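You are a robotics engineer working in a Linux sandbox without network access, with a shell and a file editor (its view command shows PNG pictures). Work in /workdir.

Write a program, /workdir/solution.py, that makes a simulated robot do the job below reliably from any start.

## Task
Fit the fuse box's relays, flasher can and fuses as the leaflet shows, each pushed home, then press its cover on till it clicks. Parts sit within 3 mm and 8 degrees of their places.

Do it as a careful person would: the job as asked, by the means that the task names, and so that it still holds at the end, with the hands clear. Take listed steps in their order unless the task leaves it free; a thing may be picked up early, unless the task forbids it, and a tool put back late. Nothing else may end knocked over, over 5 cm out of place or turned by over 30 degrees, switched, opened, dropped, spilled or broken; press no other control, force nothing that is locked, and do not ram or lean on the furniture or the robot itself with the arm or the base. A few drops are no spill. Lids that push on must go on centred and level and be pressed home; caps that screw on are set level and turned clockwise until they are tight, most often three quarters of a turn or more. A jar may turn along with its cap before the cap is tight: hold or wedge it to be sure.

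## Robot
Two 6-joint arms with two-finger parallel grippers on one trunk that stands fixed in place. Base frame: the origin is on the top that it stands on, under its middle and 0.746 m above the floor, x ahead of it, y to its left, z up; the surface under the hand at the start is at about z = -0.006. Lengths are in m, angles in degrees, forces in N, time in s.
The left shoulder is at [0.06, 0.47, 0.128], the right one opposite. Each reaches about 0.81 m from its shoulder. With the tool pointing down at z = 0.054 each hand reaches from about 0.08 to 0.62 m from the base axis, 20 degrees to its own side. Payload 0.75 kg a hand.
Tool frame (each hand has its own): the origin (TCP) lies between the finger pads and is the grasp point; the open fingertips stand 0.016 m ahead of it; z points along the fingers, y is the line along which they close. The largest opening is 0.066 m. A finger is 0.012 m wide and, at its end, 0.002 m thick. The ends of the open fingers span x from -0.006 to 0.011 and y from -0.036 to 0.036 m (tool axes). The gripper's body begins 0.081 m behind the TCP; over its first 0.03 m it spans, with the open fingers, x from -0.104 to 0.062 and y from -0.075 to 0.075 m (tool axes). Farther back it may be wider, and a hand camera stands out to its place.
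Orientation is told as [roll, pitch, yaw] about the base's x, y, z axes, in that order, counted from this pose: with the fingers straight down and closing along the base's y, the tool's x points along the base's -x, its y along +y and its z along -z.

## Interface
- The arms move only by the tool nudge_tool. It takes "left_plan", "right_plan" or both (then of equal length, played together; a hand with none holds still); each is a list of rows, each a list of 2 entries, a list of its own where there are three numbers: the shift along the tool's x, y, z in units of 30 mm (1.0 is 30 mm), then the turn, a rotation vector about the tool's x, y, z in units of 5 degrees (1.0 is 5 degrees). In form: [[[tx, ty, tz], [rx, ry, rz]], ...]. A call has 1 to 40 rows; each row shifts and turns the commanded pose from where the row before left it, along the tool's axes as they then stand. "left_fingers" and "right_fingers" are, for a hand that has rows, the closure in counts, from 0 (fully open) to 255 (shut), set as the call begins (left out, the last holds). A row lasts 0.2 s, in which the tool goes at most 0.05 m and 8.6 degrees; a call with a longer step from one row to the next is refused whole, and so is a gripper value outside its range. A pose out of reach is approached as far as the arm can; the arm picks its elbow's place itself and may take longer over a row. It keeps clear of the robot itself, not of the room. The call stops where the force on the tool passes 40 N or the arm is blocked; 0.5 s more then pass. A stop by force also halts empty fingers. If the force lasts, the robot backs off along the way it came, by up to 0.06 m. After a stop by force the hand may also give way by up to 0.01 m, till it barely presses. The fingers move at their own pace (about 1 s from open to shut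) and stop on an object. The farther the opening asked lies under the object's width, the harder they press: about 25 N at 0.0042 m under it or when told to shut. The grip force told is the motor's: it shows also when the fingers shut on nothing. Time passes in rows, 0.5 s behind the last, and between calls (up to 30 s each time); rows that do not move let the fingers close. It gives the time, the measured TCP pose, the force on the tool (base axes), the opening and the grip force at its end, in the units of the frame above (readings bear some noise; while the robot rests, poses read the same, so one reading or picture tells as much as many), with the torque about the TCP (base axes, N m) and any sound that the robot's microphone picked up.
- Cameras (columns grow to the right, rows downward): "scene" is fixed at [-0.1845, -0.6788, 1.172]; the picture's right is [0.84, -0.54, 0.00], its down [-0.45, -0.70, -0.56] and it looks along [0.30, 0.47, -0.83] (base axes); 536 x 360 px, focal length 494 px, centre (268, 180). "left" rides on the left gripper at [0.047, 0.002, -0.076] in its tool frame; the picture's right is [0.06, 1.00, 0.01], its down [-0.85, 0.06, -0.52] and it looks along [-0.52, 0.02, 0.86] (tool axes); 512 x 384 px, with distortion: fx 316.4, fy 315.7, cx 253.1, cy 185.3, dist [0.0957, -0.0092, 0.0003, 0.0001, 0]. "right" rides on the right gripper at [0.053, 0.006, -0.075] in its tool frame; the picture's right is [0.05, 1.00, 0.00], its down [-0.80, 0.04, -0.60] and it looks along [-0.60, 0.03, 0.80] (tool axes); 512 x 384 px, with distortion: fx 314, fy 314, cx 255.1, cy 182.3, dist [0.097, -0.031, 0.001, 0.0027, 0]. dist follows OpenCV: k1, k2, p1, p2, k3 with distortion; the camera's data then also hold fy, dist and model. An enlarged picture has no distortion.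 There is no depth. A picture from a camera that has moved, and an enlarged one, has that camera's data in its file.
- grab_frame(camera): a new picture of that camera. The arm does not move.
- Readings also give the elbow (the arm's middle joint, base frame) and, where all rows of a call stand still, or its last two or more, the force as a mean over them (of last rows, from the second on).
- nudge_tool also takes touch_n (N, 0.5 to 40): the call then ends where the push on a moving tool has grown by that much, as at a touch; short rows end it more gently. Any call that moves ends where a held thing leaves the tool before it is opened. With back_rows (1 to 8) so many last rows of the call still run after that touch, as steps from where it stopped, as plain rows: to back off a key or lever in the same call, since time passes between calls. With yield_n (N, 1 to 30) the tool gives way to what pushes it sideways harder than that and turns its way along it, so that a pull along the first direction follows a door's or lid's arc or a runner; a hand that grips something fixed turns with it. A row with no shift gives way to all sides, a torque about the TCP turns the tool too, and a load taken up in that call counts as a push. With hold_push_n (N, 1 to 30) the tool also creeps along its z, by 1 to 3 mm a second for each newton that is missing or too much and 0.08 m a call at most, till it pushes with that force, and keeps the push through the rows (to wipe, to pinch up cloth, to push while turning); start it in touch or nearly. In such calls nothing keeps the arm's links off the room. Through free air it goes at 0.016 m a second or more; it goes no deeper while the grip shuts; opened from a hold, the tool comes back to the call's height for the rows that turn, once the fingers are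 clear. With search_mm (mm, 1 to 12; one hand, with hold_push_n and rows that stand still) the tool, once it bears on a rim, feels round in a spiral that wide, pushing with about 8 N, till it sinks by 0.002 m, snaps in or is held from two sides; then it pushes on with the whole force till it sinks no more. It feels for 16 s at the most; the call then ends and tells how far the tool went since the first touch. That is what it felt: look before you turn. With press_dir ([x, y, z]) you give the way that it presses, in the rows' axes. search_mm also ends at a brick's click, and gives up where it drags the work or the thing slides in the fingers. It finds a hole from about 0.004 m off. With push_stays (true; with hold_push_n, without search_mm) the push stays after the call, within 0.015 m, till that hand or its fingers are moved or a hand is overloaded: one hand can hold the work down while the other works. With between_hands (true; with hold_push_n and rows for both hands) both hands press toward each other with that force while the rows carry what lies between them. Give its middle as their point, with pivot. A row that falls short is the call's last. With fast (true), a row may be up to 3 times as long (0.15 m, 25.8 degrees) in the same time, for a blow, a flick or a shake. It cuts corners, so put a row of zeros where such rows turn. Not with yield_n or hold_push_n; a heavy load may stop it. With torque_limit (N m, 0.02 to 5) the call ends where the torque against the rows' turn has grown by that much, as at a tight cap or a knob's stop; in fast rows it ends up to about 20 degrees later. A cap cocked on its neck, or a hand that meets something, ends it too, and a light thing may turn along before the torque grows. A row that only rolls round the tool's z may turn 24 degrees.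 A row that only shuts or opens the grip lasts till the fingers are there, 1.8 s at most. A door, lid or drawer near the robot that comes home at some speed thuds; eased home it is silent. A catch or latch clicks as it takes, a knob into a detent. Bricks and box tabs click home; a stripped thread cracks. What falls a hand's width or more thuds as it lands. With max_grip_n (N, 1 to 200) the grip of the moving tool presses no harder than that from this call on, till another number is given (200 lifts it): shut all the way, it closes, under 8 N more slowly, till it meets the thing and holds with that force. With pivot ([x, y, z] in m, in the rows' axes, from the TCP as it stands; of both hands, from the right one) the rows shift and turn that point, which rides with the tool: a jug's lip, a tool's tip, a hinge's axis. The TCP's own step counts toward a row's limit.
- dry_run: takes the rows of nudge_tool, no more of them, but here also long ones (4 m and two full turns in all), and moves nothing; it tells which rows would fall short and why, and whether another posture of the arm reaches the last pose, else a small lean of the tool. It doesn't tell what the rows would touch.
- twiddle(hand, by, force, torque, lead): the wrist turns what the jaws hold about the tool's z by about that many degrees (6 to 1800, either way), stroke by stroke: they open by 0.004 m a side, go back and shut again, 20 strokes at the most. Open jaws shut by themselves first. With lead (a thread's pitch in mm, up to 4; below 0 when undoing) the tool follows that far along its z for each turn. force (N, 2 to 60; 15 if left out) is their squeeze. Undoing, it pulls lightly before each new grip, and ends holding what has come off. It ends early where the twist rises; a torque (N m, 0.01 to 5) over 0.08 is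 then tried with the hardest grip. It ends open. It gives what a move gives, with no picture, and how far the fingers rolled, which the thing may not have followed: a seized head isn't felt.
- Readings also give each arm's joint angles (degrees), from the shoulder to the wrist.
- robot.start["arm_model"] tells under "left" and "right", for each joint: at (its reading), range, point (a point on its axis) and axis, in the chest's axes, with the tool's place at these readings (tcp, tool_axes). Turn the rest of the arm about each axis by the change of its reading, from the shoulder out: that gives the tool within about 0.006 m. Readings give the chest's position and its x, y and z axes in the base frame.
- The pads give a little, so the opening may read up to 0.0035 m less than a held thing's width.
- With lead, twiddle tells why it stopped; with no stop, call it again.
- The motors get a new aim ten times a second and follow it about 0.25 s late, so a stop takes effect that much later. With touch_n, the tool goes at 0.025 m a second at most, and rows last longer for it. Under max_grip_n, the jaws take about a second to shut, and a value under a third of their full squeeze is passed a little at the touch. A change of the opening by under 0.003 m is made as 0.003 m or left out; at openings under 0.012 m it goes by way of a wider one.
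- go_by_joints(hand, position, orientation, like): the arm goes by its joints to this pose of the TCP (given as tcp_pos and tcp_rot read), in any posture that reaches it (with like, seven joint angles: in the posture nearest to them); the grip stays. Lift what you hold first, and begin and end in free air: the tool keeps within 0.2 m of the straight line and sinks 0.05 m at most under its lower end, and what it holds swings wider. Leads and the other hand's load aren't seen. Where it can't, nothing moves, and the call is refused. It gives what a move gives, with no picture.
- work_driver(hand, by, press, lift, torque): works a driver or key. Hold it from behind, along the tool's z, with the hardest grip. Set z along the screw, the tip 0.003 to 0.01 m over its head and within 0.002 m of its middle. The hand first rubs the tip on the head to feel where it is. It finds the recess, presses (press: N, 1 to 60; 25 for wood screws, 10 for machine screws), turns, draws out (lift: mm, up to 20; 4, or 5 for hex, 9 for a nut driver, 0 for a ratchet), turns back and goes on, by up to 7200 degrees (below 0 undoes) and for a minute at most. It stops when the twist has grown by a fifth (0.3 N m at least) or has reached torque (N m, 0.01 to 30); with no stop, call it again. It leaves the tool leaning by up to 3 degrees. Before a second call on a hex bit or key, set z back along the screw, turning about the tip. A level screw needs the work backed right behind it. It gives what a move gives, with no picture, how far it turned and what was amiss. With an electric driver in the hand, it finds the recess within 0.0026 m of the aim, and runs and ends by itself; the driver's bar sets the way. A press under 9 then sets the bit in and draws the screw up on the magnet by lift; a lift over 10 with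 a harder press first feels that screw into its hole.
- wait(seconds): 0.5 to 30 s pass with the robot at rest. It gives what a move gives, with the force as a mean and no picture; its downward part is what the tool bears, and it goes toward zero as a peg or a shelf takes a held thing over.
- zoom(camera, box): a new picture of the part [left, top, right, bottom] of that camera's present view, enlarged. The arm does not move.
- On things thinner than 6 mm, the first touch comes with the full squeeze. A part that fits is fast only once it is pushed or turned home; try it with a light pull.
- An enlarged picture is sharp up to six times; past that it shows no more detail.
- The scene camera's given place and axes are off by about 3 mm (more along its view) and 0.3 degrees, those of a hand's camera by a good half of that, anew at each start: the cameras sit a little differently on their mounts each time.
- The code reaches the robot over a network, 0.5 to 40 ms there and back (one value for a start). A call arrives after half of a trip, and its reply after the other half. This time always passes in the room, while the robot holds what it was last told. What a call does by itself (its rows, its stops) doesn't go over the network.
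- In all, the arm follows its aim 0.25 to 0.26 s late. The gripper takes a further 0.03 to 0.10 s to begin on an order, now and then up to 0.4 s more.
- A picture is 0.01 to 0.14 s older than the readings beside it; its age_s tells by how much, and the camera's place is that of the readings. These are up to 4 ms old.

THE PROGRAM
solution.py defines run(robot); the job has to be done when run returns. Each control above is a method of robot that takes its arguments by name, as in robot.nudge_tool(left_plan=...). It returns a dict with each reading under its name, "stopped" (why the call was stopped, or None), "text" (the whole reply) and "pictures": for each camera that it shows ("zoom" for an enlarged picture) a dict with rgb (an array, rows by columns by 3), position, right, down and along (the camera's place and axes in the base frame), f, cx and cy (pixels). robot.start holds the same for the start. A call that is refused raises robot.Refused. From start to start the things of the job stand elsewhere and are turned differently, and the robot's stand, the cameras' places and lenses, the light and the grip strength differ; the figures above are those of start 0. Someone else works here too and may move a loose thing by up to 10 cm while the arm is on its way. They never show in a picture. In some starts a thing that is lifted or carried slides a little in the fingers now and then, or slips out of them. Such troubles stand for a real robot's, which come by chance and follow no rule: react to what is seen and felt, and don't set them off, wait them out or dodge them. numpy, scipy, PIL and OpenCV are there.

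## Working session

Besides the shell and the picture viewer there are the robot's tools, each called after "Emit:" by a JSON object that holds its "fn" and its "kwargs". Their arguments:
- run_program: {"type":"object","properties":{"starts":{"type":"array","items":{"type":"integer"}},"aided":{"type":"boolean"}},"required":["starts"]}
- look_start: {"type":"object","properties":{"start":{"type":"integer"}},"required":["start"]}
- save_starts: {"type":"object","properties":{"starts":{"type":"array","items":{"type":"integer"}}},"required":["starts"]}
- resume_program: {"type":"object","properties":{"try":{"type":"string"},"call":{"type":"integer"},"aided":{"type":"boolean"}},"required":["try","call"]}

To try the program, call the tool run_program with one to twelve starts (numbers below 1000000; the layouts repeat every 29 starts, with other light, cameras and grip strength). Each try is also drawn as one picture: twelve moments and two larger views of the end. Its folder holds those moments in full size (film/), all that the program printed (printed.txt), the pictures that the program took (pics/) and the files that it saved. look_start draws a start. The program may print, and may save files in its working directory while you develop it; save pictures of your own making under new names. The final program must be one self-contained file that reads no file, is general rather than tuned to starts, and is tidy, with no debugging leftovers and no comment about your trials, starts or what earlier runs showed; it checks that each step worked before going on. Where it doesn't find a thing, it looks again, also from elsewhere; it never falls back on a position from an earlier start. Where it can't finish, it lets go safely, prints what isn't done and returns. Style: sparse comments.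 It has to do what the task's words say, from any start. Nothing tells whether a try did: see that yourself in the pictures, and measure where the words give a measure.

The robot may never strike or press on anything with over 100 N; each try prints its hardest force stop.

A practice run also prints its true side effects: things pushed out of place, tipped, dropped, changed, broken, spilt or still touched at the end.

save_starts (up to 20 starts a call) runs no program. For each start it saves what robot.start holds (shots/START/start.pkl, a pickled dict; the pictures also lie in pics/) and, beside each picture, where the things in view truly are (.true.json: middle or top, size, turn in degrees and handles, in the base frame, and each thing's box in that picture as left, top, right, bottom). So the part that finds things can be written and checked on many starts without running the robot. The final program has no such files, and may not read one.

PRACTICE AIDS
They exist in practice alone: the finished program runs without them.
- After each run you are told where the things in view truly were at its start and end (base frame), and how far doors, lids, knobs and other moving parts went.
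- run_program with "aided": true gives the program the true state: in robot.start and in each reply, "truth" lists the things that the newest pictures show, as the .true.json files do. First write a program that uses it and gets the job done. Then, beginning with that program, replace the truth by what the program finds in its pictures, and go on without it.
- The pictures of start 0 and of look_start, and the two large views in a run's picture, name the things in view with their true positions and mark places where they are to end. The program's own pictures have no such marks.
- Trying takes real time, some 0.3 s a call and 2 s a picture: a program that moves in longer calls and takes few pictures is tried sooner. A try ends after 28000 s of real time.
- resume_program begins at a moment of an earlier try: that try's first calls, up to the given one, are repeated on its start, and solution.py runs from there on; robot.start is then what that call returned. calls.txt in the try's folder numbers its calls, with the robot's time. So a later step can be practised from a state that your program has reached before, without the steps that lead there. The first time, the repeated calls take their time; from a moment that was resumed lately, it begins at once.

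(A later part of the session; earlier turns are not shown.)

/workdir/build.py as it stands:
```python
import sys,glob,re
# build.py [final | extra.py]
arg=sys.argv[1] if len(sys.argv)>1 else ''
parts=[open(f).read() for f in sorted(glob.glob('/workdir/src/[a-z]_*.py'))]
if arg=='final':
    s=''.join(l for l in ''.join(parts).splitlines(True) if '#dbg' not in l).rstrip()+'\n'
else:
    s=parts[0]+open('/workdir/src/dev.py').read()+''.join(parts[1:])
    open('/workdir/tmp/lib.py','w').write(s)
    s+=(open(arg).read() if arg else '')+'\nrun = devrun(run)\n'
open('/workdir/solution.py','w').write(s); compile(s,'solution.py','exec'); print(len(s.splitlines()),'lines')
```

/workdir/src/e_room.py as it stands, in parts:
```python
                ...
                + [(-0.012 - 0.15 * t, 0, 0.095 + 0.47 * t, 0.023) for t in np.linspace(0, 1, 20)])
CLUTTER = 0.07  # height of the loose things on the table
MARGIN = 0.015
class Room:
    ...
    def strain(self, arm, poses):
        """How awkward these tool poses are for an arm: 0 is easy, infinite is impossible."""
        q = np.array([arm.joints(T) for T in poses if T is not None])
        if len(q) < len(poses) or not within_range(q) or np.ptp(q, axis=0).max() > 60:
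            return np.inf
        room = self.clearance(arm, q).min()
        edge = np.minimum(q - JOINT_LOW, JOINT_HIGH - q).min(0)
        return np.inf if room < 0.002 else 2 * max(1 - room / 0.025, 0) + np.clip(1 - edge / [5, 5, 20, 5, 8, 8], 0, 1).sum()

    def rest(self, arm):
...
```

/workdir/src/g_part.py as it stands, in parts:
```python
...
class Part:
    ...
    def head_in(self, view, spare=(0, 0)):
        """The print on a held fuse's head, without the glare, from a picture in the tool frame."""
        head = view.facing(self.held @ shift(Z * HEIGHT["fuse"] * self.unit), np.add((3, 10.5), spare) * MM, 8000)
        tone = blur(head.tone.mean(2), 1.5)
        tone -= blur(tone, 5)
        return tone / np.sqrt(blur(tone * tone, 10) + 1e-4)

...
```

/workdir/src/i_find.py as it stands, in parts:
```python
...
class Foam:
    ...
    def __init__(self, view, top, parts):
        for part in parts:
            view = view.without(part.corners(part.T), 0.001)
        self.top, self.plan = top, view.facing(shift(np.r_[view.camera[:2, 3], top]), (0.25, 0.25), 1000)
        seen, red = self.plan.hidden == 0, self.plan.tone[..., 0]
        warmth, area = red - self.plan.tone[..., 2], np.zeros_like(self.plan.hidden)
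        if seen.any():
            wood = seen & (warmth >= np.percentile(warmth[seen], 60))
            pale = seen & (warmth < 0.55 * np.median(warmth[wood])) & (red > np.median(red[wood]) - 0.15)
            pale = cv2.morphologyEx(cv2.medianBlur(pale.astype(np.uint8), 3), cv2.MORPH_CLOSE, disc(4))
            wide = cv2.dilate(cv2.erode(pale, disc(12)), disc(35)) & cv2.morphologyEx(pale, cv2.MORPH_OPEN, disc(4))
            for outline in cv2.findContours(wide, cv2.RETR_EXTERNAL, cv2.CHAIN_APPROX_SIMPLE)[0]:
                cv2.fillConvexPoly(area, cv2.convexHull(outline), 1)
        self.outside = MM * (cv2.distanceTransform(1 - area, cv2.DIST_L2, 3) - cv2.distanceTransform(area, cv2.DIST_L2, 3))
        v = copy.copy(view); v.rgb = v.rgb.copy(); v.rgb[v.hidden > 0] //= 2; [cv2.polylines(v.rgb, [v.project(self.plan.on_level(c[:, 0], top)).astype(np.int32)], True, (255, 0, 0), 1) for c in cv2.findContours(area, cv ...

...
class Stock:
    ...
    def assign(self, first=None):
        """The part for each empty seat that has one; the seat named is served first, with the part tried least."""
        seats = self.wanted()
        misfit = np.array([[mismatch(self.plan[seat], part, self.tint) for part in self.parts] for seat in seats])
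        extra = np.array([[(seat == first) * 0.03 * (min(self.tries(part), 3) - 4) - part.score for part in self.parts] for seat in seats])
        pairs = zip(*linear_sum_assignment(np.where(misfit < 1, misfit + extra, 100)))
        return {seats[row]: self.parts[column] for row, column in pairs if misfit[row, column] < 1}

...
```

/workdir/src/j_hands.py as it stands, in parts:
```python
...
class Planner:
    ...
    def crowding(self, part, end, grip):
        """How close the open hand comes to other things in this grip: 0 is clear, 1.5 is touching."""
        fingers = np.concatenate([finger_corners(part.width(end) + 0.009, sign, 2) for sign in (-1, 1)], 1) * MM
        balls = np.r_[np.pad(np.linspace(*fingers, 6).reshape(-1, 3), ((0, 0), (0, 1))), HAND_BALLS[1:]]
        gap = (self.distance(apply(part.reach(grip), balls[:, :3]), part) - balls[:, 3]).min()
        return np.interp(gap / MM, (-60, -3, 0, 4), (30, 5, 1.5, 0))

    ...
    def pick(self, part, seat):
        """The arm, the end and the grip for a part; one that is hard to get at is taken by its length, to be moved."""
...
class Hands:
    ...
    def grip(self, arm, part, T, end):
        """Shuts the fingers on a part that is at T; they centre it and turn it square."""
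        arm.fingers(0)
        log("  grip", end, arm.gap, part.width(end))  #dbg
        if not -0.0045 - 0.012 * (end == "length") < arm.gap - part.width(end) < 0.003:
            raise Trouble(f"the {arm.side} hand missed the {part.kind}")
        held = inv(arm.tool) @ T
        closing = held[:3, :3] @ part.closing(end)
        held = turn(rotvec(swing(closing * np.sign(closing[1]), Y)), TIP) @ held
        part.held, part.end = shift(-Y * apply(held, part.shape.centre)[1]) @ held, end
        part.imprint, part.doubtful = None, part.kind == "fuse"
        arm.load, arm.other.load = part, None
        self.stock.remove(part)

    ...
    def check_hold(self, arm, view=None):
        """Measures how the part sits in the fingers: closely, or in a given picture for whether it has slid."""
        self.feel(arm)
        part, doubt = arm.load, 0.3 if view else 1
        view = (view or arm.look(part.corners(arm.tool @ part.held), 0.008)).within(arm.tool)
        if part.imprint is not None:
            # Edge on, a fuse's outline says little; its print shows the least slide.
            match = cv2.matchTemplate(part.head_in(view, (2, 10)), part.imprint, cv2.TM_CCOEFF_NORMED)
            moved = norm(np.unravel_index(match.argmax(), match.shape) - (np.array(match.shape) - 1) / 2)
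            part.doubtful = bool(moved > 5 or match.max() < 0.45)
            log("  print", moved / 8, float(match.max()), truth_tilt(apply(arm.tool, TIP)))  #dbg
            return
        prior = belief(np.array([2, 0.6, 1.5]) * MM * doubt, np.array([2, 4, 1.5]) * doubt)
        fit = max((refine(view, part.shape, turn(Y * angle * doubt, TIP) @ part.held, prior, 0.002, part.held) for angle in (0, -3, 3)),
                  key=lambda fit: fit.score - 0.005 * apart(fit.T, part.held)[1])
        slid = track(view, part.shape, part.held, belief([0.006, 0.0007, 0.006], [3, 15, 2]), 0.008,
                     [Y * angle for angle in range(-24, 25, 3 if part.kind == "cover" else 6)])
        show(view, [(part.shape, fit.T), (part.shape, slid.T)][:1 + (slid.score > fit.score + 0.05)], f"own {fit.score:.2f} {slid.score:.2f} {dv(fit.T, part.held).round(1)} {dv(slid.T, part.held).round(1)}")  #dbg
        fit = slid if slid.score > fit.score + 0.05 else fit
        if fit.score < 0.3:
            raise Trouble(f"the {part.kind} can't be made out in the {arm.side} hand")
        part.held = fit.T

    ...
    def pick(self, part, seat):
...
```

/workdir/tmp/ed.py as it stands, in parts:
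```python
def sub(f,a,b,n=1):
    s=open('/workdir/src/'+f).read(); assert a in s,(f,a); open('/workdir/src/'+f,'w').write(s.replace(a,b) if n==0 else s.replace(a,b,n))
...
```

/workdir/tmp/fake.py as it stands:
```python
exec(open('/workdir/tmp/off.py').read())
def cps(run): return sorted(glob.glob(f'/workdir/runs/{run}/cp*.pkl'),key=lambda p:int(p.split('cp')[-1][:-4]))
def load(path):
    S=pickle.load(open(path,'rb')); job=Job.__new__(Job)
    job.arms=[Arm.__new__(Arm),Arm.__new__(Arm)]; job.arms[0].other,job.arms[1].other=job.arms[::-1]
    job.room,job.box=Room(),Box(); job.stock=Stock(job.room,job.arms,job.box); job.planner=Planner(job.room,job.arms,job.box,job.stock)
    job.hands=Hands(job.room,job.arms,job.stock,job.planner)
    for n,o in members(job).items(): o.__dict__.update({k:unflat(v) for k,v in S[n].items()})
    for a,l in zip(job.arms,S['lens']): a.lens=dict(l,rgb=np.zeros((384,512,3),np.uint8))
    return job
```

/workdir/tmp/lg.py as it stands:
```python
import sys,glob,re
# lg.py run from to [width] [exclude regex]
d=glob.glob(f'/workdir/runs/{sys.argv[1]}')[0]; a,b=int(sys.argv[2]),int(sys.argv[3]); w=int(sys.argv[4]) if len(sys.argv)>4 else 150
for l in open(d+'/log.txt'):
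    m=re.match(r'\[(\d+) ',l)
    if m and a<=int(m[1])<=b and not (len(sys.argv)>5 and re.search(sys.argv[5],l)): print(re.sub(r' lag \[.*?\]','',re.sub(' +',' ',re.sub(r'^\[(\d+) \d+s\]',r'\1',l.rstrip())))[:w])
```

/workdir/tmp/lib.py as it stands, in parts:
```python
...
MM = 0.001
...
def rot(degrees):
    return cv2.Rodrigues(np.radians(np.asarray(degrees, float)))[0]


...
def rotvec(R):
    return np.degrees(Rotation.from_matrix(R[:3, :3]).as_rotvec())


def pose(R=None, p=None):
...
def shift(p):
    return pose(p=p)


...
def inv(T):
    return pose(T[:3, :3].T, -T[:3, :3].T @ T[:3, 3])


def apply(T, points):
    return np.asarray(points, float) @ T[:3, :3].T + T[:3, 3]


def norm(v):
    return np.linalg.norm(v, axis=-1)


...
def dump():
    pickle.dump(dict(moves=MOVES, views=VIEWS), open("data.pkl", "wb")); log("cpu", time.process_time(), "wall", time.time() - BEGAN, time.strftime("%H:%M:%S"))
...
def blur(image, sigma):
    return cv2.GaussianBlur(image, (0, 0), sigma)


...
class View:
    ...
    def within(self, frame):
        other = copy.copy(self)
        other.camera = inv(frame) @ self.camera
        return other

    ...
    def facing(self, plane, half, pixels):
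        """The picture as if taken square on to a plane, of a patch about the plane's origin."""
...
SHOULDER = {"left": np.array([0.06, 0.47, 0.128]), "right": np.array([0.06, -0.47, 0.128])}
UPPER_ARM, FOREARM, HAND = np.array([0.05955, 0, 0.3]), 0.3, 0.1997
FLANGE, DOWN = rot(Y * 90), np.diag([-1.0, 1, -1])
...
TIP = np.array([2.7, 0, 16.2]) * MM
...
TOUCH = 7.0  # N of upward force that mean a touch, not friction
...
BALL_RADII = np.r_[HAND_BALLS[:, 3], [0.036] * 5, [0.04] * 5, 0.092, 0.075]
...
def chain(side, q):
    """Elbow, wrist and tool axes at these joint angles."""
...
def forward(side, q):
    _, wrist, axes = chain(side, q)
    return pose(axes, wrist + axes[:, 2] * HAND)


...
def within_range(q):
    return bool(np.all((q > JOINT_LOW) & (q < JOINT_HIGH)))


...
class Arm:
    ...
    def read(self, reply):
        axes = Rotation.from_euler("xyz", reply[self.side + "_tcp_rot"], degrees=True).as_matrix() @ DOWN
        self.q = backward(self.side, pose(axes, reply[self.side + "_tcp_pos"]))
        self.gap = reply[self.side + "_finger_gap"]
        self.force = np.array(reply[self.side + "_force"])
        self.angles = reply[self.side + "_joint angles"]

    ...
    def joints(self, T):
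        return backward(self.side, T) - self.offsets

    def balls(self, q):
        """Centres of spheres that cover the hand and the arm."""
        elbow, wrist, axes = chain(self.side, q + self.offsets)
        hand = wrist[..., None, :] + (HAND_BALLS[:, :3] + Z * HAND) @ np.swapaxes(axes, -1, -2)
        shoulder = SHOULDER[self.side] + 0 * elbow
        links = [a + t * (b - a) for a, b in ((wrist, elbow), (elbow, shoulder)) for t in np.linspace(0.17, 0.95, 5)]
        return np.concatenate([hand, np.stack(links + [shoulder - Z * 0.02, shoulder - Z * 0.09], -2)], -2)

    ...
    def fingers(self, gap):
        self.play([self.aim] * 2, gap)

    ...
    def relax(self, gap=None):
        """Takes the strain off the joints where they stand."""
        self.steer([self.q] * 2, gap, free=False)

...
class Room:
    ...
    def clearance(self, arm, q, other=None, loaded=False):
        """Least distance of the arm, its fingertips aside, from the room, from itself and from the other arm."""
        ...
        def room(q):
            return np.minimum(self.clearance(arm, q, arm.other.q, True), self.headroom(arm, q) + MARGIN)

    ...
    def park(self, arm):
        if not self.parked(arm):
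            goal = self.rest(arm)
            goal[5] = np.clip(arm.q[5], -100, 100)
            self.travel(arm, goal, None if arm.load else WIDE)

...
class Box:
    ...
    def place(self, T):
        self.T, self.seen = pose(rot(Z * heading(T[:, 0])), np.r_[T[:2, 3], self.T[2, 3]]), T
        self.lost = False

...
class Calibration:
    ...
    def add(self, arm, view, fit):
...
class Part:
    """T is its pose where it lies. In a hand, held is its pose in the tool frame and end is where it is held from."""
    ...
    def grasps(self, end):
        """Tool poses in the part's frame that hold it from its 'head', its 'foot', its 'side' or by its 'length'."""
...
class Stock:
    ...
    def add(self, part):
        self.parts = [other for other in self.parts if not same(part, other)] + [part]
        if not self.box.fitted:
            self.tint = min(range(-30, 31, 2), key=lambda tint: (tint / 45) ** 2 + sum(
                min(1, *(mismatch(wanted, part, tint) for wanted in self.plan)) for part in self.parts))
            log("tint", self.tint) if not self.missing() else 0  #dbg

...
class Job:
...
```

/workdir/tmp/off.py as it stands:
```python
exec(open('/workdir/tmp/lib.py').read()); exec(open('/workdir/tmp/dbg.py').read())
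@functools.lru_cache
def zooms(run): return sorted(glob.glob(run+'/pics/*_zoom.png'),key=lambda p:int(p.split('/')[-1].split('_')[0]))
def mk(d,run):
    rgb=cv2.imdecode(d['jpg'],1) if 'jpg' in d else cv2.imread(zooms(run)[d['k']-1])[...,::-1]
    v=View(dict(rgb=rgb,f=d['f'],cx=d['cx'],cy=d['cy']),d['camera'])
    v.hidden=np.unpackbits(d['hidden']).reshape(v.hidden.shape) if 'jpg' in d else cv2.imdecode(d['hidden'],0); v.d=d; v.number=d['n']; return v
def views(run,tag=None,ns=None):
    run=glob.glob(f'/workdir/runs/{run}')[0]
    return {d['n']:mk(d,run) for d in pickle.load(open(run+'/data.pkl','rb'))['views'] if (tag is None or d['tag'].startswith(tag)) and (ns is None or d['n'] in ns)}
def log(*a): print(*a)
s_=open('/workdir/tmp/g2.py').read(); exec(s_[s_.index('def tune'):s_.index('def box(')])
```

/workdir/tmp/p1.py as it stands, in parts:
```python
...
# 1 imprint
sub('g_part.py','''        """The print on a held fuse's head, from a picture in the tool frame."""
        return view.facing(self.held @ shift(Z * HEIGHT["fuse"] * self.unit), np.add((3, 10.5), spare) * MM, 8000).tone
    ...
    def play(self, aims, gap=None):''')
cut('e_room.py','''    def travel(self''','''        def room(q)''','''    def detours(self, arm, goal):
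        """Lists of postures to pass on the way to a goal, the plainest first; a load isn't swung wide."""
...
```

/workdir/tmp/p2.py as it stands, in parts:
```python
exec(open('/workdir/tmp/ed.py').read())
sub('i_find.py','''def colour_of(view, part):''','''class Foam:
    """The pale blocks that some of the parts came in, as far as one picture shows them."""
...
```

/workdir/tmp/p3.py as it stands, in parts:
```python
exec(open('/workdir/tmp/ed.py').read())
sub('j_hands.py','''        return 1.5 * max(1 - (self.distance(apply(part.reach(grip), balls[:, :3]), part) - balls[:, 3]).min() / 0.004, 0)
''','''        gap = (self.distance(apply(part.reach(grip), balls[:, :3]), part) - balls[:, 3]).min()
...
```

View /workdir/tmp/m.png

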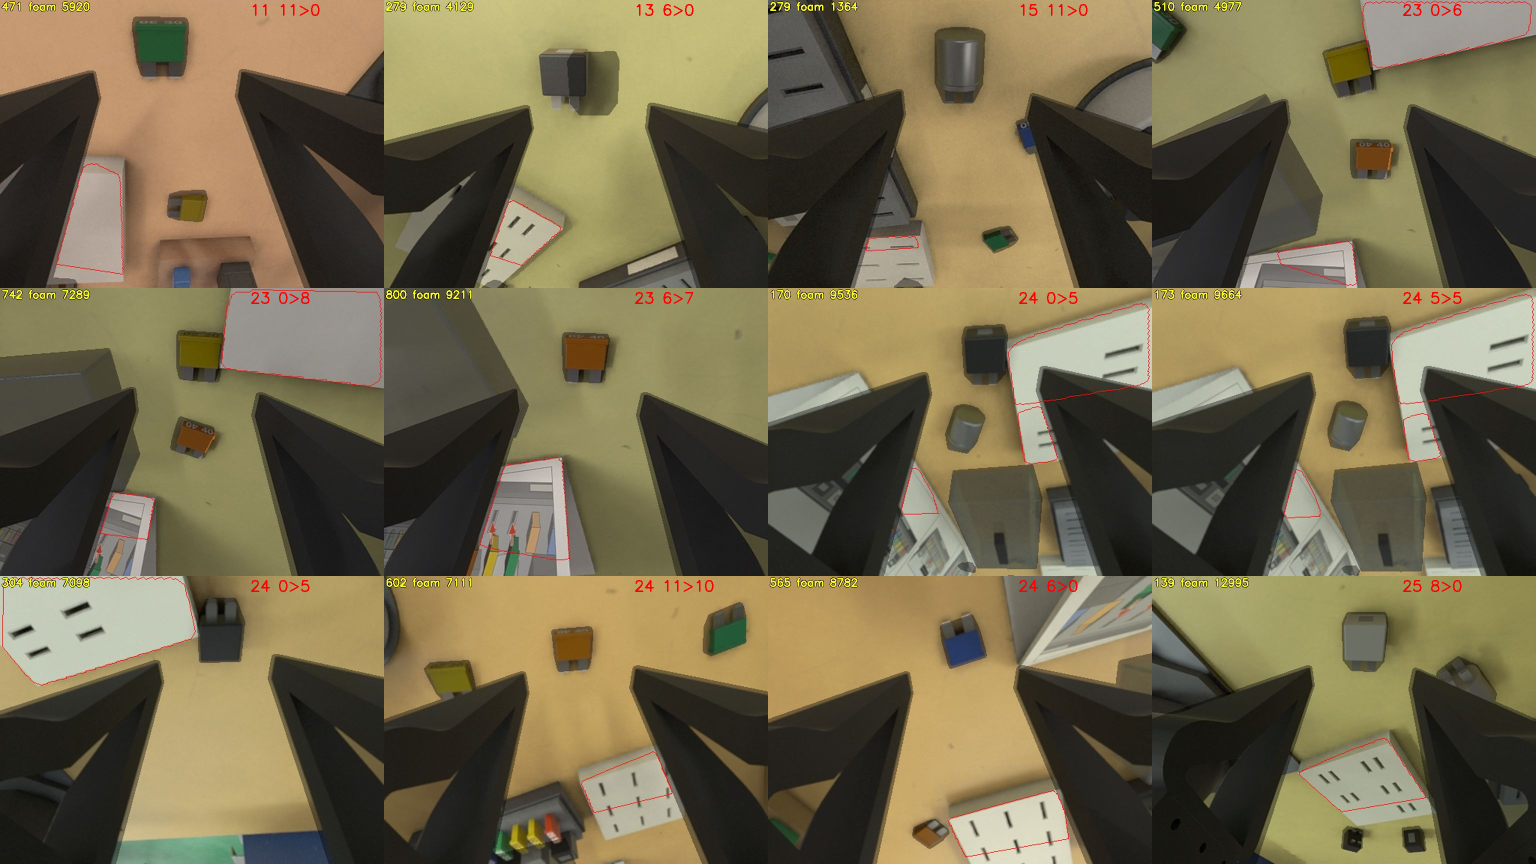

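```bash
cd /workdir && python tmp/lg.py 022_start24 168 200 140 'push|trim|low|foam| id ' | head -24; echo; python tmp/lg.py 022_start23 510 520 140 'push|trim|low|foam| id '; echo;  python tmp/lg.py 022_start15 351 432 150 'push|foam| id |box 0' | head -70
```

```text
169 v097 169 pre 0.74 0.55 [-0.2 1.1 -1.6 -1.3 0.7 -0.3] -1.2
170 crowding 0.0 5.1895
170 plan right side 6.3895 5.1895 [ 1. -0. 0.] [0. 0. 1.] [ 398.33 -242.8 10.28] {('l', 'head'): (0.0, None), ('r', 'head'): (4.0, 'foot')}
172 v099 172 pre 0.73 0.53 [-0.5 0.2 -1.2 -0.2 0.1 0.1] -1.2
173 crowding 5.1895 5.4382
175 v101 175 pre 0.74 0.52 [ 0.3 0.4 -1. 0.1 0.4 0. ] -1.0
177 in right err [ 1.76 1.4 9.85 0.4 -0.46 0.69] F [-2.9 -3.2 25.3] gap 0.0359
179 in right err [ 1.23 1.02 10.18 0.36 -0.76 0.3 ] F [-3.9 -3.2 21.9] gap 0.0295
179 SETBACK the fingers don't get round the relay
183 === SEAT 0 relay checkpoint 183
183 plan right side 1.2199 0.0 [ 1. -0. 0.] [0. 0. 1.] [160.15 60.7 10.88] {('l', 'head'): (0.0, None), ('r', 'head'): (4.0, 'foot')}
185 v102 185 pre 0.79 0.57 [ 0.1 1.3 -3.4 -2.5 -0.5 0.2] -2.9
186 crowding 0.0 0.0
188 v104 188 pre 0.74 0.59 [-0.8 0.3 -1.9 0.1 0.3 -0. ] -1.9
190 in right err [-1.46 -0.03 -0.48 -0.11 0.32 0.12] F [-0.1 -1.1 2.1] gap 0.0355
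191 grip side 0.025 0.0262
193 meet head 1.7407 [0.2 0. 0.11] [ 66.04 6.84 113.52 46.07 24.15 123.08] [-66.08 3.46 116.34 -44.03 25.03 148.96] 0.0128
196 v105 196 own 0.71 0.71 [ 0.4 -0.1 -1. 0.7 -1.7 0.2] [ 0.4 -0.1 -1. 0.7 -1.7 0.2]
198 v106 198 taker 0.71 [-0.6 -0.7 0.5 1.6 -0.2 -0.4]
199 in left err [ 1.02 -0.13 -0.29 -0.46 0.09 0.11] F [-2.2 3.2 -0.2] gap 0.044
200 grip head 0.025 0.0262

510 crowding 0.1612 5.6443
510 plan left length 7.8154 0.7726 [ 0.98 -0.21 0. ] [-0.21 -0.98 0. ] [356.64 156.32 -1.52] {('l', 'head'): (0.0, None), ('r', 'head'): (0.
512 v182 512 pre 0.67 0.54 [-0.4 -1.7 -8.6 -2.3 -0. 0.8] -9.2
513 crowding 0.7726 0.0
515 v184 515 pre 0.58 0.79 [ 0.4 -1.2 -4.9 -0.9 0.5 0.7] -5.0
517 in left err [ 0.33 -0.87 4.59 -0.06 -0.23 0.28] F [-2.2 1.4 14.8] gap 0.039
519 in left err [ 0.78 -0.29 4.56 -0.25 -0.11 0.39] F [-2.8 1.7 15.3] gap 0.0333
519 SETBACK the fingers don't get round the fuse

353 v128 353 pre 0.74 0.71 [-0.5 -0.1 -2.5 -2.1 1.5 -0.2] -2.4
354 crowding 10.9721 0.0
356 v130 356 pre 0.73 0.49 [ 0.9 0.8 -1.1 -0.5 0.4 0. ] -1.2
358 in left err [-0.93 1.54 2.02 0.15 0.32 0.09] F [-5.8 6.1 23.1] gap 0.0368
359 STOPPED left stopped in row 1 (left hand): the force on the tool passed its limit at 51 N (the readings are from after the stop); the commanded po
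359 SETBACK stopped in row 1 (left hand): the force on the tool passed its limit at 51 N (the readings are from after the stop)
363 === SEAT 6 fuse checkpoint 363
363 plan left side 1.7664 0.0 [1. 0. 0.] [ 0. 0. -1.] [487.46 192.35 1.61] {('l', 'head'): (0.0, None), ('r', 'head'): (0.0, None)}
366 v131 366 pre 0.70 0.72 [-0.4 -2. -3.7 3.2 -4.7 -0.1] -4.6
367 crowding 0.0 0.0
369 v133 369 pre 0.74 0.75 [-0.6 -0.7 -2.4 0.2 -0.6 0. ] -2.6
371 in left err [ 0.07 -0. 2.82 0.24 -0.23 -0.16] F [-0.2 0.6 13. ] gap 0.0364
372 grip side 0.0264 0.027
374 meet head 1.9293 [0.32 0.06 0.11] [-44.57 9.43 108.6 -56.04 39.55 81.21] [ 55.08 22.82 88.59 40.09 39.92 -150.92] 0.0097
377 v134 377 own 0.77 0.71 [ 0.1 0.1 -1. -0.4 0.3 0.6] [ 0.8 0.1 -1. -0.6 -4.6 0.4]
379 v135 379 taker 0.71 [-0.2 2.5 0.8 0.2 0.5 -0.5]
380 in right err [-0.6 1.04 0.36 0.09 -0.1 0.4 ] F [-2.4 -4.5 0.6] gap 0.0244
381 grip head 0.0076 0.0065
384 v136 384 giver 0.68 0.67 [ 1.4 2.5 -0.8 -4.1 0.2 -1.2]
385 v137 385 mine 0.61 [ 0.2 0.7 0.4 -0.1 0.3 2.2]
388 print 0.0 0.366 <yellow fuse tilt 1>
388 SETBACK the fuse slid in the fingers
392 === SEAT 6 fuse checkpoint 392
392 meet side 1.7999 [0.32 0. 0.11] [50.14 15.36 99.33 42.12 41.21 21.21] [ -50.69 17.4 97.04 -47.5 38.23 -111.92] 0.0102
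395 v139 395 giver 0.76 0.83 [ 0.1 -1.7 0.1 0.7 0. -0.9]
396 v140 396 mine 0.60 [-0.2 -0.1 0.1 0.3 0.4 0. ]
399 print 0.125 0.3023 <yellow fuse tilt 1>
399 SETBACK the fuse slid in the fingers
403 === SEAT 6 fuse checkpoint 403
403 meet side 1.8045 [0.2 0. 0.11] [ 65.89 3.56 117.78 48.52 24.98 -154.76] [ -65.3 6.43 115.08 -54.98 22.44 -111.47] 0.0139
406 v142 406 giver 0.77 0.86 [ 1. 0.9 0.4 0.9 -0.5 -0.3]
407 v143 407 mine 0.62 [-0.9 0.1 -0.6 0. -0.5 -0.4]
410 print 0.0 0.2441 <yellow fuse tilt 0>
410 SETBACK the fuse slid in the fingers
417 in right err [-0.58 0.35 2.84 0.34 0.14 0.17] F [-1.5 -1.3 12.9] gap 0.0076
420 === SEAT 7 fuse checkpoint 420
420 plan right head 0.0 0.0 [ 0. 0. -1.] [ 0. -1. 0.] [ 155. -150. 12.8] {('l', 'head'): (0.0, None), ('r', 'head'): (0.0, None)}
422 v145 422 pre 0.53 0.00 [-1.8 -9.7 -9.1 -1.7 -1.8 -0.2] -9.5
422 SETBACK the fuse isn't where it lay
426 === SEAT 7 fuse checkpoint 426
426 search [ 0.15 -0.15] 0.15 1 {'fuse'}
429 v147 429 fuse 0.76 [ 154.8 -162.05 1.91] hue 51 0.57 <yellow fuse 6>
429 plan left side 1.4756 0.0 [ 1. -0. 0.] [ 0. 0. -1.] [248.13 265.86 2.31] {('l', 'head'): (0.0, None), ('r', 'head'): (0.0, None)}
432 v148 432 pre 0.60 0.40 [ 0.9 0. -3.6 -0.4 0.6 0.6] -3.4
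```

```bash
cd /workdir && grep -h "  print" runs/022*/log.txt | awk '{print ($4>0.62?"M":"-"), int($5*10)/10, $6}' | sort | uniq -c | tr -s ' ' | tr '\n' ';'; echo; cat > tmp/d4.py <<'E'
exec(open('/workdir/tmp/off.py').read())
for run,a,b in (('022_start15',356,359),('022_start23',700,703)):
    for m in pickle.load(open(f'runs/{run}/data.pkl','rb'))['moves']:
        if a<=m['n']<=b: r=m['reply']; s=m['side']; print(m['n'],m['options'],np.array(r[s+'_tcp_pos'])*1000,r[s+'_tcp_rot'],r[s+'_force'],r[s+'_finger_gap'],m['aims'][-1]-m['q'])
V=views('022_start15',None,[385,388,396,399,407,410]); I=[]
for n,v in V.items():
    w=v.within(v.d['tool']); p=Part('fuse',.965); p.held=inv(p.grasps('head')[0]); h=w.facing(p.held@shift(Z*22*p.unit),np.array([8,22])*MM,8000); I.append(h.rgb[...,::-1])
cv2.imwrite('tmp/m.png',np.hstack(I))
E
python tmp/d4.py; python tmp/lg.py 022_start15 345 352 150 'push|foam| id |box 0'
```

```text
 1 - 0.2 <yellow; 2 - 0.3 <yellow; 1 - 0.5 <yellow; 1 - 0.6 <yellow; 5 - 0.7 <yellow; 1 - 0.8 <red; 5 - 0.8 <yellow; 25 - 0.9 <blue; 50 - 0.9 <green; 48 - 0.9 <orange; 23 - 0.9 <red; 66 - 0.9 <yellow; 1 M 0.7 <blue; 1 M 0.8 <green; 1 M 0.8 <orange;
357 {'left_fingers': 116} [212.8 321.9  25.4] [-5.1, 8.0, 47.4] [0.1, -0.4, 1.5] 0.036 [ 0.51  0.26  0.12 -0.89 -0.78  1.28]
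358 {} [213.7 322.2  17. ] [-5.2, 8.1, 47.4] [-5.8, 6.1, 23.1] 0.0368 [ 0.2   0.72  0.34 -0.77 -1.59  1.01]
359 {'left_fingers': 255} [212.2 323.4  16.9] [-4.8, 7.7, 47.4] [-0.1, -0.1, 1.3] 0.0336 [ 0.61  0.9   0.22 -1.6  -1.86  2.03]
701 {'left_fingers': 101} [155.6 365.5  19. ] [-7.5, 19.9, -79.2] [1.7, 0.0, 2.1] 0.0395 [-0.    0.11 -0.04  0.11 -0.1  -0.14]
702 {} [156.8 365.5  12.8] [-7.1, 20.0, -78.1] [-5.0, 2.7, 35.1] 0.0385 [ 0.19  1.06  0.28  0.13 -1.29  0.49]
703 {'left_fingers': 255} [155.8 365.3  13.1] [-6.3, 20.5, -77.5] [-2.5, -3.3, 8.7] 0.0192 [ 1.11  1.07  0.27 -0.31 -1.49  2.18]
346 SOUND snap
350 === SEAT 6 fuse checkpoint 350
350 plan left side 13.3996 10.9721 [1. 0.09 0. ] [0. 0. 1.] [219.13 322.38 1.56] {('l', 'head'): (0.0, None), ('r', 'head'): (0.0, None)}
```

View /workdir/tmp/m.png

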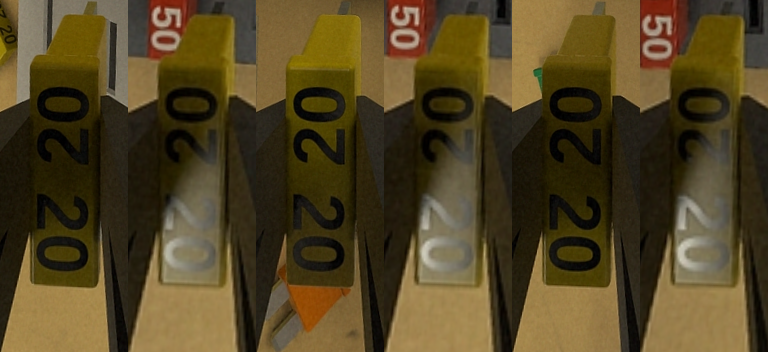

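```bash
cd /workdir && cat > tmp/d5.py <<'E'
exec(open('/workdir/tmp/off.py').read())
import re
def feat(h,mode):
    if mode==0: t=blur(h.tone.mean(2),1.5)
    elif mode==1: t=np.ptp(blur(h.tone,1.5),axis=2)
    else: t=np.ptp(blur(h.rgb.astype(np.float32),1.8),axis=2)/100
    t=t-blur(t,5); return t/np.sqrt(blur(t*t,10)+1e-4)
R=[]
for run in sorted(glob.glob('runs/02[12]*')):
    L=open(run+'/log.txt').read().splitlines(); pairs=[]
    for l in L:
        n=int(l[1:].split()[0]) if l[0]=='[' else 0
        if ' mine ' in l: a=n
        if '  print' in l: pairs.append((a,n))
    V=views(run[5:],None,set(sum(pairs,())))
    p=Part('fuse',.965); p.held=inv(p.grasps('head')[0])
    def head(n,sp): return V[n].within(V[n].d['tool']).facing(p.held@shift(Z*22*p.unit),np.add((3,10.5),sp)*MM,8000)
    for a,b in pairs:
        A,B=head(a,(0,0)),head(b,(2,10)); r=[]
        for mode in range(3):
            m=cv2.matchTemplate(feat(B,mode),feat(A,mode),cv2.TM_CCOEFF_NORMED); r+=[norm(np.unravel_index(m.argmax(),m.shape)-(np.array(m.shape)-1)/2)/8,m.max()]
        R.append(r)
        if max(r[::2])>0.4 or min(r[1::2])<0.5: print(run,a,b,np.array(r))
print(len(R),np.percentile(R,[2,50],axis=0))
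E
python tmp/d5.py
```

```text
runs/021_start32 320 323 [2.13 0.74 2.13 0.75 2.13 0.75]
runs/021_start32 569 572 [0.   0.93 0.12 0.53 0.   0.4 ]
runs/021_start32 569 575 [0.12 0.92 0.12 0.5  0.12 0.36]
runs/021_start34 700 703 [0.   0.89 0.88 0.2  1.75 0.14]
runs/021_start34 711 714 [0.   0.89 1.13 0.28 0.4  0.13]
runs/021_start34 722 725 [0.12 0.91 2.97 0.23 0.12 0.21]
runs/021_start34 722 728 [0.12 0.91 0.75 0.24 0.18 0.23]
runs/021_start34 761 764 [0.   0.92 0.12 0.37 0.12 0.33]
runs/021_start34 761 767 [0.   0.92 0.12 0.32 0.   0.32]
runs/021_start34 832 835 [0.   0.87 0.18 0.45 0.12 0.41]
runs/021_start34 832 838 [0.   0.87 0.   0.43 0.12 0.39]
runs/021_start34 964 967 [1.15 0.84 1.15 0.8  1.15 0.79]
runs/021_start48 531 534 [1.51 0.77 1.51 0.82 1.51 0.86]
runs/021_start48 733 736 [1.4  0.83 1.4  0.86 1.4  0.89]
runs/021_start48 744 750 [0.76 0.92 0.76 0.88 0.76 0.93]
runs/021_start48 795 798 [1.77 0.77 1.88 0.78 1.75 0.71]
runs/021_start55 434 437 [2.5  0.63 2.5  0.56 2.5  0.67]
runs/021_start55 592 595 [1.   0.89 1.   0.88 1.   0.85]
runs/021_start55 645 648 [0.   0.89 0.   0.77 0.12 0.5 ]
runs/021_start96 387 390 [2.75 0.62 2.75 0.63 2.88 0.7 ]
runs/022_start12 434 437 [1.52 0.87 1.52 0.81 1.52 0.8 ]
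runs/022_start15 385 388 [0.   0.38 0.   0.85 0.   0.9 ]
runs/022_start15 396 399 [0.12 0.32 0.   0.86 0.   0.91]
runs/022_start15 407 410 [1.77 0.2  0.   0.86 0.   0.89]
runs/022_start15 523 526 [0.   0.93 0.   0.77 0.   0.42]
runs/022_start15 523 529 [0.   0.92 0.   0.79 0.12 0.41]
runs/022_start15 572 575 [0.   0.94 0.   0.3  0.   0.33]
runs/022_start15 572 578 [0.   0.93 0.   0.16 0.   0.22]
runs/022_start15 647 653 [0.   0.93 0.   0.79 0.   0.44]
runs/022_start16 549 552 [1.63 0.86 1.63 0.84 1.63 0.82]
runs/022_start21 347 353 [0.12 0.39 0.   0.9  0.   0.94]
runs/022_start25 495 498 [2.   0.8  2.   0.67 2.   0.58]
482 [[0.   0.7  0.   0.48 0.   0.4 ]
 [0.   0.94 0.   0.87 0.   0.89]]
```

```bash
cd /workdir && cat > tmp/d6.py <<'E'
exec(open('/workdir/tmp/fake.py').read())
import re
job=load(cps('022_start23')[0])
for run in sorted(glob.glob('runs/02[012]*')):
    for m in pickle.load(open(f'{run}/data.pkl','rb'))['moves']:
        pass
    for l in open(run+'/log.txt'):
        if 'would meet' in l:
            s=l.split()[3]; q=np.array(re.findall(r'\[([^\]]*)\]',l)[2].split(),float); T=forward(s,q); a=job.arms[s=='right']; a.offsets=np.zeros(6)
            tip=apply(T,TIP); b=a.balls(q); d=norm(b[:12,None]-b[None,-2:])-BALL_RADII[:12,None]-BALL_RADII[-2:]
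            print(run[5:],s,(tip*1000).round(),'r',round(norm((tip-SHOULDER[s])[:2])*1000),T[:3,2],T[:3,1],'own',round(d.min()*1000),np.unravel_index(d.argmin(),d.shape)[0],round(job.room.clearance(a,q)*1000))
E
python tmp/d6.py; cat > src/t8.py <<'E'
def run(robot):
    import re
    job = Job(robot); out = []
    for arm in job.arms:
        sg = np.sign(SHOULDER[arm.side][1])
        job.room.park(arm)
    for arm in job.arms:
        sg = np.sign(SHOULDER[arm.side][1])
        for az in (20, 0, -20, -40, -60, -80, -100) if sg > 0 else (0, -40, -80):
            for z in (0.0, 0.03, 0.06, 0.09) if sg > 0 else (0.0, 0.06):
                for yaw, tilt in ((0, 25), (90, 25)):
                    R = rot(Z * az * sg) @ rot(Y * tilt) @ rot(Z * yaw) @ DOWN
                    def at(r, h): return pose(R, np.r_[SHOULDER[arm.side][:2], h] + rot(Z * az * sg) @ X * r) @ shift(-TIP)
                    P = [forward(arm.side, arm.aim), at(0.26, 0.12), at(0.26, z)] + [at(r, z) for r in np.arange(0.24, 0.06, -0.005)]
                    rows = [[(s[:3, 3] / 0.03).tolist(), (rotvec(s) / 5).tolist()] for s in (inv(A) @ B for A, B in zip(P, P[1:]))]
                    t = robot.dry_run(**{arm.side + "_plan": rows})["text"]
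                    out.append((arm.side, az, z, yaw, tilt, P, t))
    pickle.dump(out, open("probe.pkl", "wb"))
E
python build.py src/t8.py
```

```text
2154 linesTraceback (most recent call last):
  File "/workdir/tmp/d6.py", line 9, in <module>
    s=l.split()[3]; q=np.array(re.findall(r'\[([^\]]*)\]',l)[2].split(),float); T=forward(s,q); a=job.arms[s=='right']; a.offsets=np.zeros(6)
                               ~~~~~~~~~~~~~~~~~~~~~~~~~~~~~^^^
IndexError: list index out of range
```

Emit:
{"fn": "run_program", "kwargs": {"starts": [23], "aided": true}}

```text
start 23: the program ran to its end; ended at 4 s after 70 calls; force stops 0; side effects: none; picture: runs/023_start23/film.png
truly, at the start (base frame, m): fuse box middle [0.169, 0.035, 0.008], turned -90.0 degrees; red fuse middle [0.273, 0.12, -0.002], turned 157.0 degrees; yellow fuse middle [0.147, 0.221, -0.002], turned 72.0 degrees; yellow fuse middle [0.355, 0.156, -0.002], turned -2.0 degrees; green fuse middle [0.294, 0.04, -0.002], turned -62.0 degrees; blue fuse middle [0.332, 0.332, -0.002], turned -51.0 degrees; orange fuse middle [0.464, 0.23, -0.002], turned 2.0 degrees; green fuse middle [0.159, 0.369, -0.002], turned 13.0 degrees; yellow fuse middle [0.418, 0.295, -0.002], turned 36.0 degrees; orange fuse middle [0.426, 0.154, -0.002], turned -17.0 degrees; black relay middle [0.118, -0.184, 0.007], turned -123.0 degrees; white relay middle [0.258, -0.049, 0.007], turned -71.0 degrees; black relay middle [0.402, -0.17, 0.007], turned 110.0 degrees; flasher can middle [0.254, -0.268, 0.008], turned -170.0 degrees; fuse box cover middle [0.413, 0.002, 0.023], turned -83.0 degrees; relay block middle [0.26, -0.177, 0.004], turned 86.0 degrees
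truly, at the end (base frame, m): fuse box middle [0.169, 0.035, 0.008], turned -90.0 degrees; red fuse middle [0.273, 0.12, -0.002], turned 157.0 degrees; yellow fuse middle [0.147, 0.221, -0.002], turned 72.0 degrees; yellow fuse middle [0.355, 0.156, -0.002], turned -2.0 degrees; green fuse middle [0.294, 0.04, -0.002], turned -62.0 degrees; blue fuse middle [0.332, 0.332, -0.002], turned -51.0 degrees; orange fuse middle [0.464, 0.23, -0.002], turned 2.0 degrees; green fuse middle [0.159, 0.369, -0.002], turned 13.0 degrees; yellow fuse middle [0.418, 0.295, -0.002], turned 36.0 degrees; orange fuse middle [0.426, 0.154, -0.002], turned -17.0 degrees; black relay middle [0.118, -0.184, 0.007], turned -123.0 degrees; white relay middle [0.258, -0.049, 0.007], turned -71.0 degrees; black relay middle [0.402, -0.17, 0.007], turned 110.0 degrees; flasher can middle [0.254, -0.268, 0.008], turned -170.0 degrees; fuse box cover middle [0.413, 0.002, 0.023], turned -83.0 degrees; routing fork middle [0.365, 0.445, 0.03], turned -53.0 degrees
```

```bash
cd /workdir && cat > tmp/d7.py <<'E'
exec(open('/workdir/tmp/fake.py').read())
import re
O=pickle.load(open('runs/023_start23/probe.pkl','rb'))
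print(O[0][-1][:500])
line={}
for s,az,z,yaw,tilt,P,t in O:
    m=re.findall(r'row (\d+): ([^;]*); short by ([\d.]+)',t)
    if m:
        k=int(m[0][0]); tip=apply(P[k],TIP); r=norm((tip-SHOULDER[s])[:2])+float(m[0][2]); line.setdefault((s,az),[]).append(f'{r*1000:.0f}'+('' if 'body' in m[0][1] else '?'))
for k,v in line.items(): print(k,v)
E
python tmp/d7.py; sed -i "s/if 'would meet' in l:/if 'would meet' in l and 'STOPPED' in l:/" tmp/d6.py; python tmp/d6.py
```

```text
left hand would fall short: row 30, 31, 32, 33, 34, 35, 36, 37, 38 (row 30: the arm would meet the robot's body; short by 0.004 m and 0.0 degrees; no clear posture reaches the last pose from here)
('left', 20) ['109', '149', '119', '150', '119', '149', '94', '95']
('left', 0) ['108', '142', '116', '142', '117', '141', '69', '95']
('left', -20) ['110', '147', '119', '149', '119', '149', '92', '96']
('left', -40) ['107', '149', '118', '150', '118', '150', '81', '96']
('left', -60) ['109', '144', '119', '145', '119', '145', '95', '96']
('left', -80) ['104', '138', '113', '138', '113', '138', '105', '96']
('left', -100) ['106', '145', '116', '146', '116', '146', '109', '96']
('right', 0) ['108', '142', '117', '141']
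('right', -40) ['108', '149', '118', '150']
('right', -80) ['104', '377?', '113', '377?']
021_start46 left [83. 27. 28.] r 443 [-0.17  0.09 -0.98] [ 0.79  0.61 -0.08] own 306 9 16
021_start46 left [83. 27. 30.] r 444 [-0.16  0.09 -0.98] [ 0.79  0.61 -0.07] own 308 9 16
022_start23 left [165. 365.  47.] r 149 [-0.46 -0.11 -0.88] [ 0.22 -0.98  0.  ] own 25 1 25
022_start23 left [165. 366.  51.] r 148 [-0.46 -0.12 -0.88] [-0.22  0.98 -0.02] own 28 2 28
022_start23 left [168. 370.  71.] r 147 [-0.27 -0.18 -0.94] [-0.22  0.97 -0.12] own 17 2 17
022_start23 left [163. 366.  32.] r 146 [-0.53 -0.11 -0.84] [-0.25  0.97  0.03] own 31 2 31
022_start23 left [159. 373.  14.] r 139 [-0.19  0.14 -0.97] [ 0.96  0.24 -0.15] own 18 9 18
022_start23 left [167. 368.  52.] r 148 [-0.28 -0.14 -0.95] [ 0.    0.99 -0.14] own 24 2 24
022_start23 left [170. 368.  43.] r 150 [-0.46 -0.22 -0.86] [-0.26  0.96 -0.11] own 27 2 27
```

```bash
cd /workdir && cat > src/t8.py <<'E'
def run(robot):
    import re
    job = Job(robot); out = []
    for arm in job.arms: job.room.park(arm)
    for arm in job.arms:
        sg = np.sign(SHOULDER[arm.side][1])
        for az in (10, 40, 70, 100):
            for z in (0.0, 0.02, 0.04, 0.06):
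                for yaw, tilt in ((0, 30), (90, 25)):
                    R = rot(Z * az * sg) @ rot(Y * tilt) @ rot(Z * yaw) @ DOWN
                    def at(r, h): return pose(R, Z * h + rot(Z * az * sg) @ X * r) @ shift(-TIP)
                    if not within_range(arm.joints(at(0.1, z))): R = R @ rot(Z * 180)
                    P = [forward(arm.side, arm.aim), at(0.2, 0.1), at(0.2, z)] + [at(r, z) for r in np.arange(0.18, 0.01, -0.005)]
                    rows = [[(s[:3, 3] / 0.03).tolist(), (rotvec(s) / 5).tolist()] for s in (inv(A) @ B for A, B in zip(P, P[1:]))]
                    t = robot.dry_run(**{arm.side + "_plan": rows})["text"]
                    m = re.findall(r'row (\d+): ([^;]*); short by ([\d.]+)', t)
                    if m: out.append(f"{(norm(apply(P[int(m[0][0])], TIP)[:2]) + float(m[0][2])) * 1000:.0f}" + ('' if 'body' in m[0][1] else '?'))
            print(arm.side, az, *out); out = []
E
python build.py src/t8.py
```

```text
2154 lines
```

Emit:
{"fn": "run_program", "kwargs": {"starts": [23], "aided": true}}

```text
start 23: the program ran to its end; ended at 4 s after 66 calls; force stops 0; side effects: none; picture: runs/024_start23/film.png
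truly, at the start (base frame, m): fuse box middle [0.169, 0.035, 0.008], turned -90.0 degrees; red fuse middle [0.273, 0.12, -0.002], turned 157.0 degrees; yellow fuse middle [0.147, 0.221, -0.002], turned 72.0 degrees; yellow fuse middle [0.355, 0.156, -0.002], turned -2.0 degrees; green fuse middle [0.294, 0.04, -0.002], turned -62.0 degrees; blue fuse middle [0.332, 0.332, -0.002], turned -51.0 degrees; orange fuse middle [0.464, 0.23, -0.002], turned 2.0 degrees; green fuse middle [0.159, 0.369, -0.002], turned 13.0 degrees; yellow fuse middle [0.418, 0.295, -0.002], turned 36.0 degrees; orange fuse middle [0.426, 0.154, -0.002], turned -17.0 degrees; black relay middle [0.118, -0.184, 0.007], turned -123.0 degrees; white relay middle [0.258, -0.049, 0.007], turned -71.0 degrees; black relay middle [0.402, -0.17, 0.007], turned 110.0 degrees; flasher can middle [0.254, -0.268, 0.008], turned -170.0 degrees; fuse box cover middle [0.413, 0.002, 0.023], turned -83.0 degrees; relay block middle [0.26, -0.177, 0.004], turned 86.0 degrees
truly, at the end (base frame, m): fuse box middle [0.169, 0.035, 0.008], turned -90.0 degrees; red fuse middle [0.273, 0.12, -0.002], turned 157.0 degrees; yellow fuse middle [0.147, 0.221, -0.002], turned 72.0 degrees; yellow fuse middle [0.355, 0.156, -0.002], turned -2.0 degrees; green fuse middle [0.294, 0.04, -0.002], turned -62.0 degrees; blue fuse middle [0.332, 0.332, -0.002], turned -51.0 degrees; orange fuse middle [0.464, 0.23, -0.002], turned 2.0 degrees; green fuse middle [0.159, 0.369, -0.002], turned 13.0 degrees; yellow fuse middle [0.418, 0.295, -0.002], turned 36.0 degrees; orange fuse middle [0.426, 0.154, -0.002], turned -17.0 degrees; black relay middle [0.118, -0.184, 0.007], turned -123.0 degrees; white relay middle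 [0.258, -0.049, 0.007], turned -71.0 degrees; black relay middle [0.402, -0.17, 0.007], turned 110.0 degrees; flasher can middle [0.254, -0.268, 0.008], turned -170.0 degrees; fuse box cover middle [0.413, 0.002, 0.023], turned -83.0 degrees; routing fork middle [0.365, 0.445, 0.03], turned -53.0 degrees
left 10 37 85 46 86 50 65 66
left 40 36 84 45 86 49 65 65
left 70 36 269? 44 269? 48 269? 269?
left 100 293? 356? 293? 356? 293? 356? 293? 356?
right 10 37 86 45 86 49 65 66
right 40 36 84 45 86 49 66 66
right 70 35 84 44 86 49 65 65
right 100 294? 84 294? 85 294? 64 294? 64
```

```bash
cd /workdir && cat > tmp/p4.py <<'E'
exec(open('/workdir/tmp/ed.py').read())
sub('g_part.py','''        tone = blur(head.tone.mean(2), 1.5)
''','''        tone = blur(head.tone, 1.5)
        tone = np.dstack([tone.mean(2), np.ptp(tone, axis=2)])
''')
sub('j_hands.py','match.max() < 0.45','match.max() < 0.3')
sub('e_room.py','''CLUTTER = 0.07''','''# The robot keeps its fingertips, reckoned wide open, out of these balls round its feet.
FEET = np.array([(0, 0, 0.025, 0.056)] + [(*place[:2], z, 0.121) for place in SHOULDER.values() for z in (0.025, 0.06)])
CLUTTER = 0.07''')
sub('e_room.py','''        return np.inf if room < 0.002 else 2 * max(1 - room / 0.025, 0) + np.clip(1 - edge / [5, 5, 20, 5, 8, 8], 0, 1).sum()
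''','''        _, wrist, axes = chain(arm.side, q)
        tips = np.vstack([wrist + axes @ (TIP + [0, y, HAND]) for y in (-0.035, 0.035)])
        cramped = np.interp((norm(tips[:, None] - FEET[:, :3]) - FEET[:, 3]).min() / MM, (-10, 0, 6), (15, 6, 0))
        cramped += np.inf if room < 0.002 else 2 * max(1 - room / 0.025, 0)
        return cramped + np.clip(1 - edge / [5, 5, 20, 5, 8, 8], 0, 1).sum()
''')
sub('i_find.py','(0.25, 0.25), 1000)','(0.15, 0.15), 1000)')
sub('i_find.py','''        v = copy.copy(view)''','''        self.outside[[0, -1]] = self.outside[:, [0, -1]] = 1
        v = copy.copy(view)''')
sub('j_hands.py','(-60, -3, 0, 4), (30, 5, 1.5, 0)','(-60, -3, 0, 4), (30, 7, 1.5, 0)')
sub('j_hands.py','''        arm.fingers(0)
        log("  grip"''','''        if norm(arm.force) > 2 * TOUCH:
            arm.relax()
        arm.fingers(0)
        log("  grip"''')
E
python tmp/p4.py && python build.py && cat > tmp/d3.py <<'E'
exec(open('/workdir/tmp/fake.py').read())
import sys
for run in sorted(glob.glob('runs/'+sys.argv[1])):
    run=run[5:]; job=load(cps(run)[0]); P=job.planner; P.foam=[]
    for seat,part in job.stock.assign().items():
        t=time.time(); L=[]; log=lambda *a:L.append(a)
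        try: arm,end,grip=P.pick(part,seat)
        except Trouble as e: print(run,seat,e); continue
        if L[0][3]>4.4: print(run,seat,*L[0][1:3],'%.1f %.1f'%L[0][3:5],L[0][5],L[0][7].round(),'%.1fs'%(time.time()-t), L[0][8].values())
E
python tmp/d3.py '02[12]*' | sed 's/dict_values//'
```

```text
2146 lines
021_start30 5 left side 4.5 1.2 [ 0.97  0.09 -0.21] [469.  84.   2.] 0.3s ([(0.0, None), (0.7, None)])
021_start43 6 left side 11.4 7.0 [0.91 0.11 0.41] [530.  10.   2.] 1.0s ([(0.0, None), (0.3, None)])
021_start43 9 left length 7.6 0.0 [0.91 0.42 0.  ] [575.  69.   2.] 0.6s ([(0.0, None), (0.0, None)])
021_start46 10 left side 5.3 0.0 [ 0.98 -0.05 -0.2 ] [80. 27.  4.] 0.4s ([(4.0, 'foot'), (0.0, None)])
021_start48 1 right side 5.6 0.0 [ 0.97 -0.09  0.21] [ 221. -428.    9.] 0.4s ([(4.0, 'foot'), (0.0, None)])
022_start12 6 left side 5.9 0.0 [ 0.91 -0.   -0.42] [430. 308.   1.] 0.3s ([(4.0, 'foot'), (0.0, None)])
022_start15 9 right side 6.0 0.0 [ 0.97 -0.19 -0.16] [80.  1.  1.] 0.5s ([(0.0, None), (0.0, None)])
022_start18 7 left side 6.0 0.0 [ 0.79  0.   -0.62] [ 62. 349.  -2.] 0.4s ([(0.1, None), (0.1, None)])
022_start20 1 right side 5.3 0.0 [ 0.91 -0.11 -0.41] [  98. -327.   10.] 0.4s ([(4.2, 'foot'), (0.1, None)])
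022_start23 8 left length 9.2 0.0 [ 0.98 -0.2   0.05] [161. 369.  -2.] 0.8s ([(0.0, None), (0.0, None)])
022_start24 9 left side 4.6 0.0 [ 0.98  0.05 -0.2 ] [499. 220.   1.] 0.3s ([(0.0, None), (0.0, None)])
```

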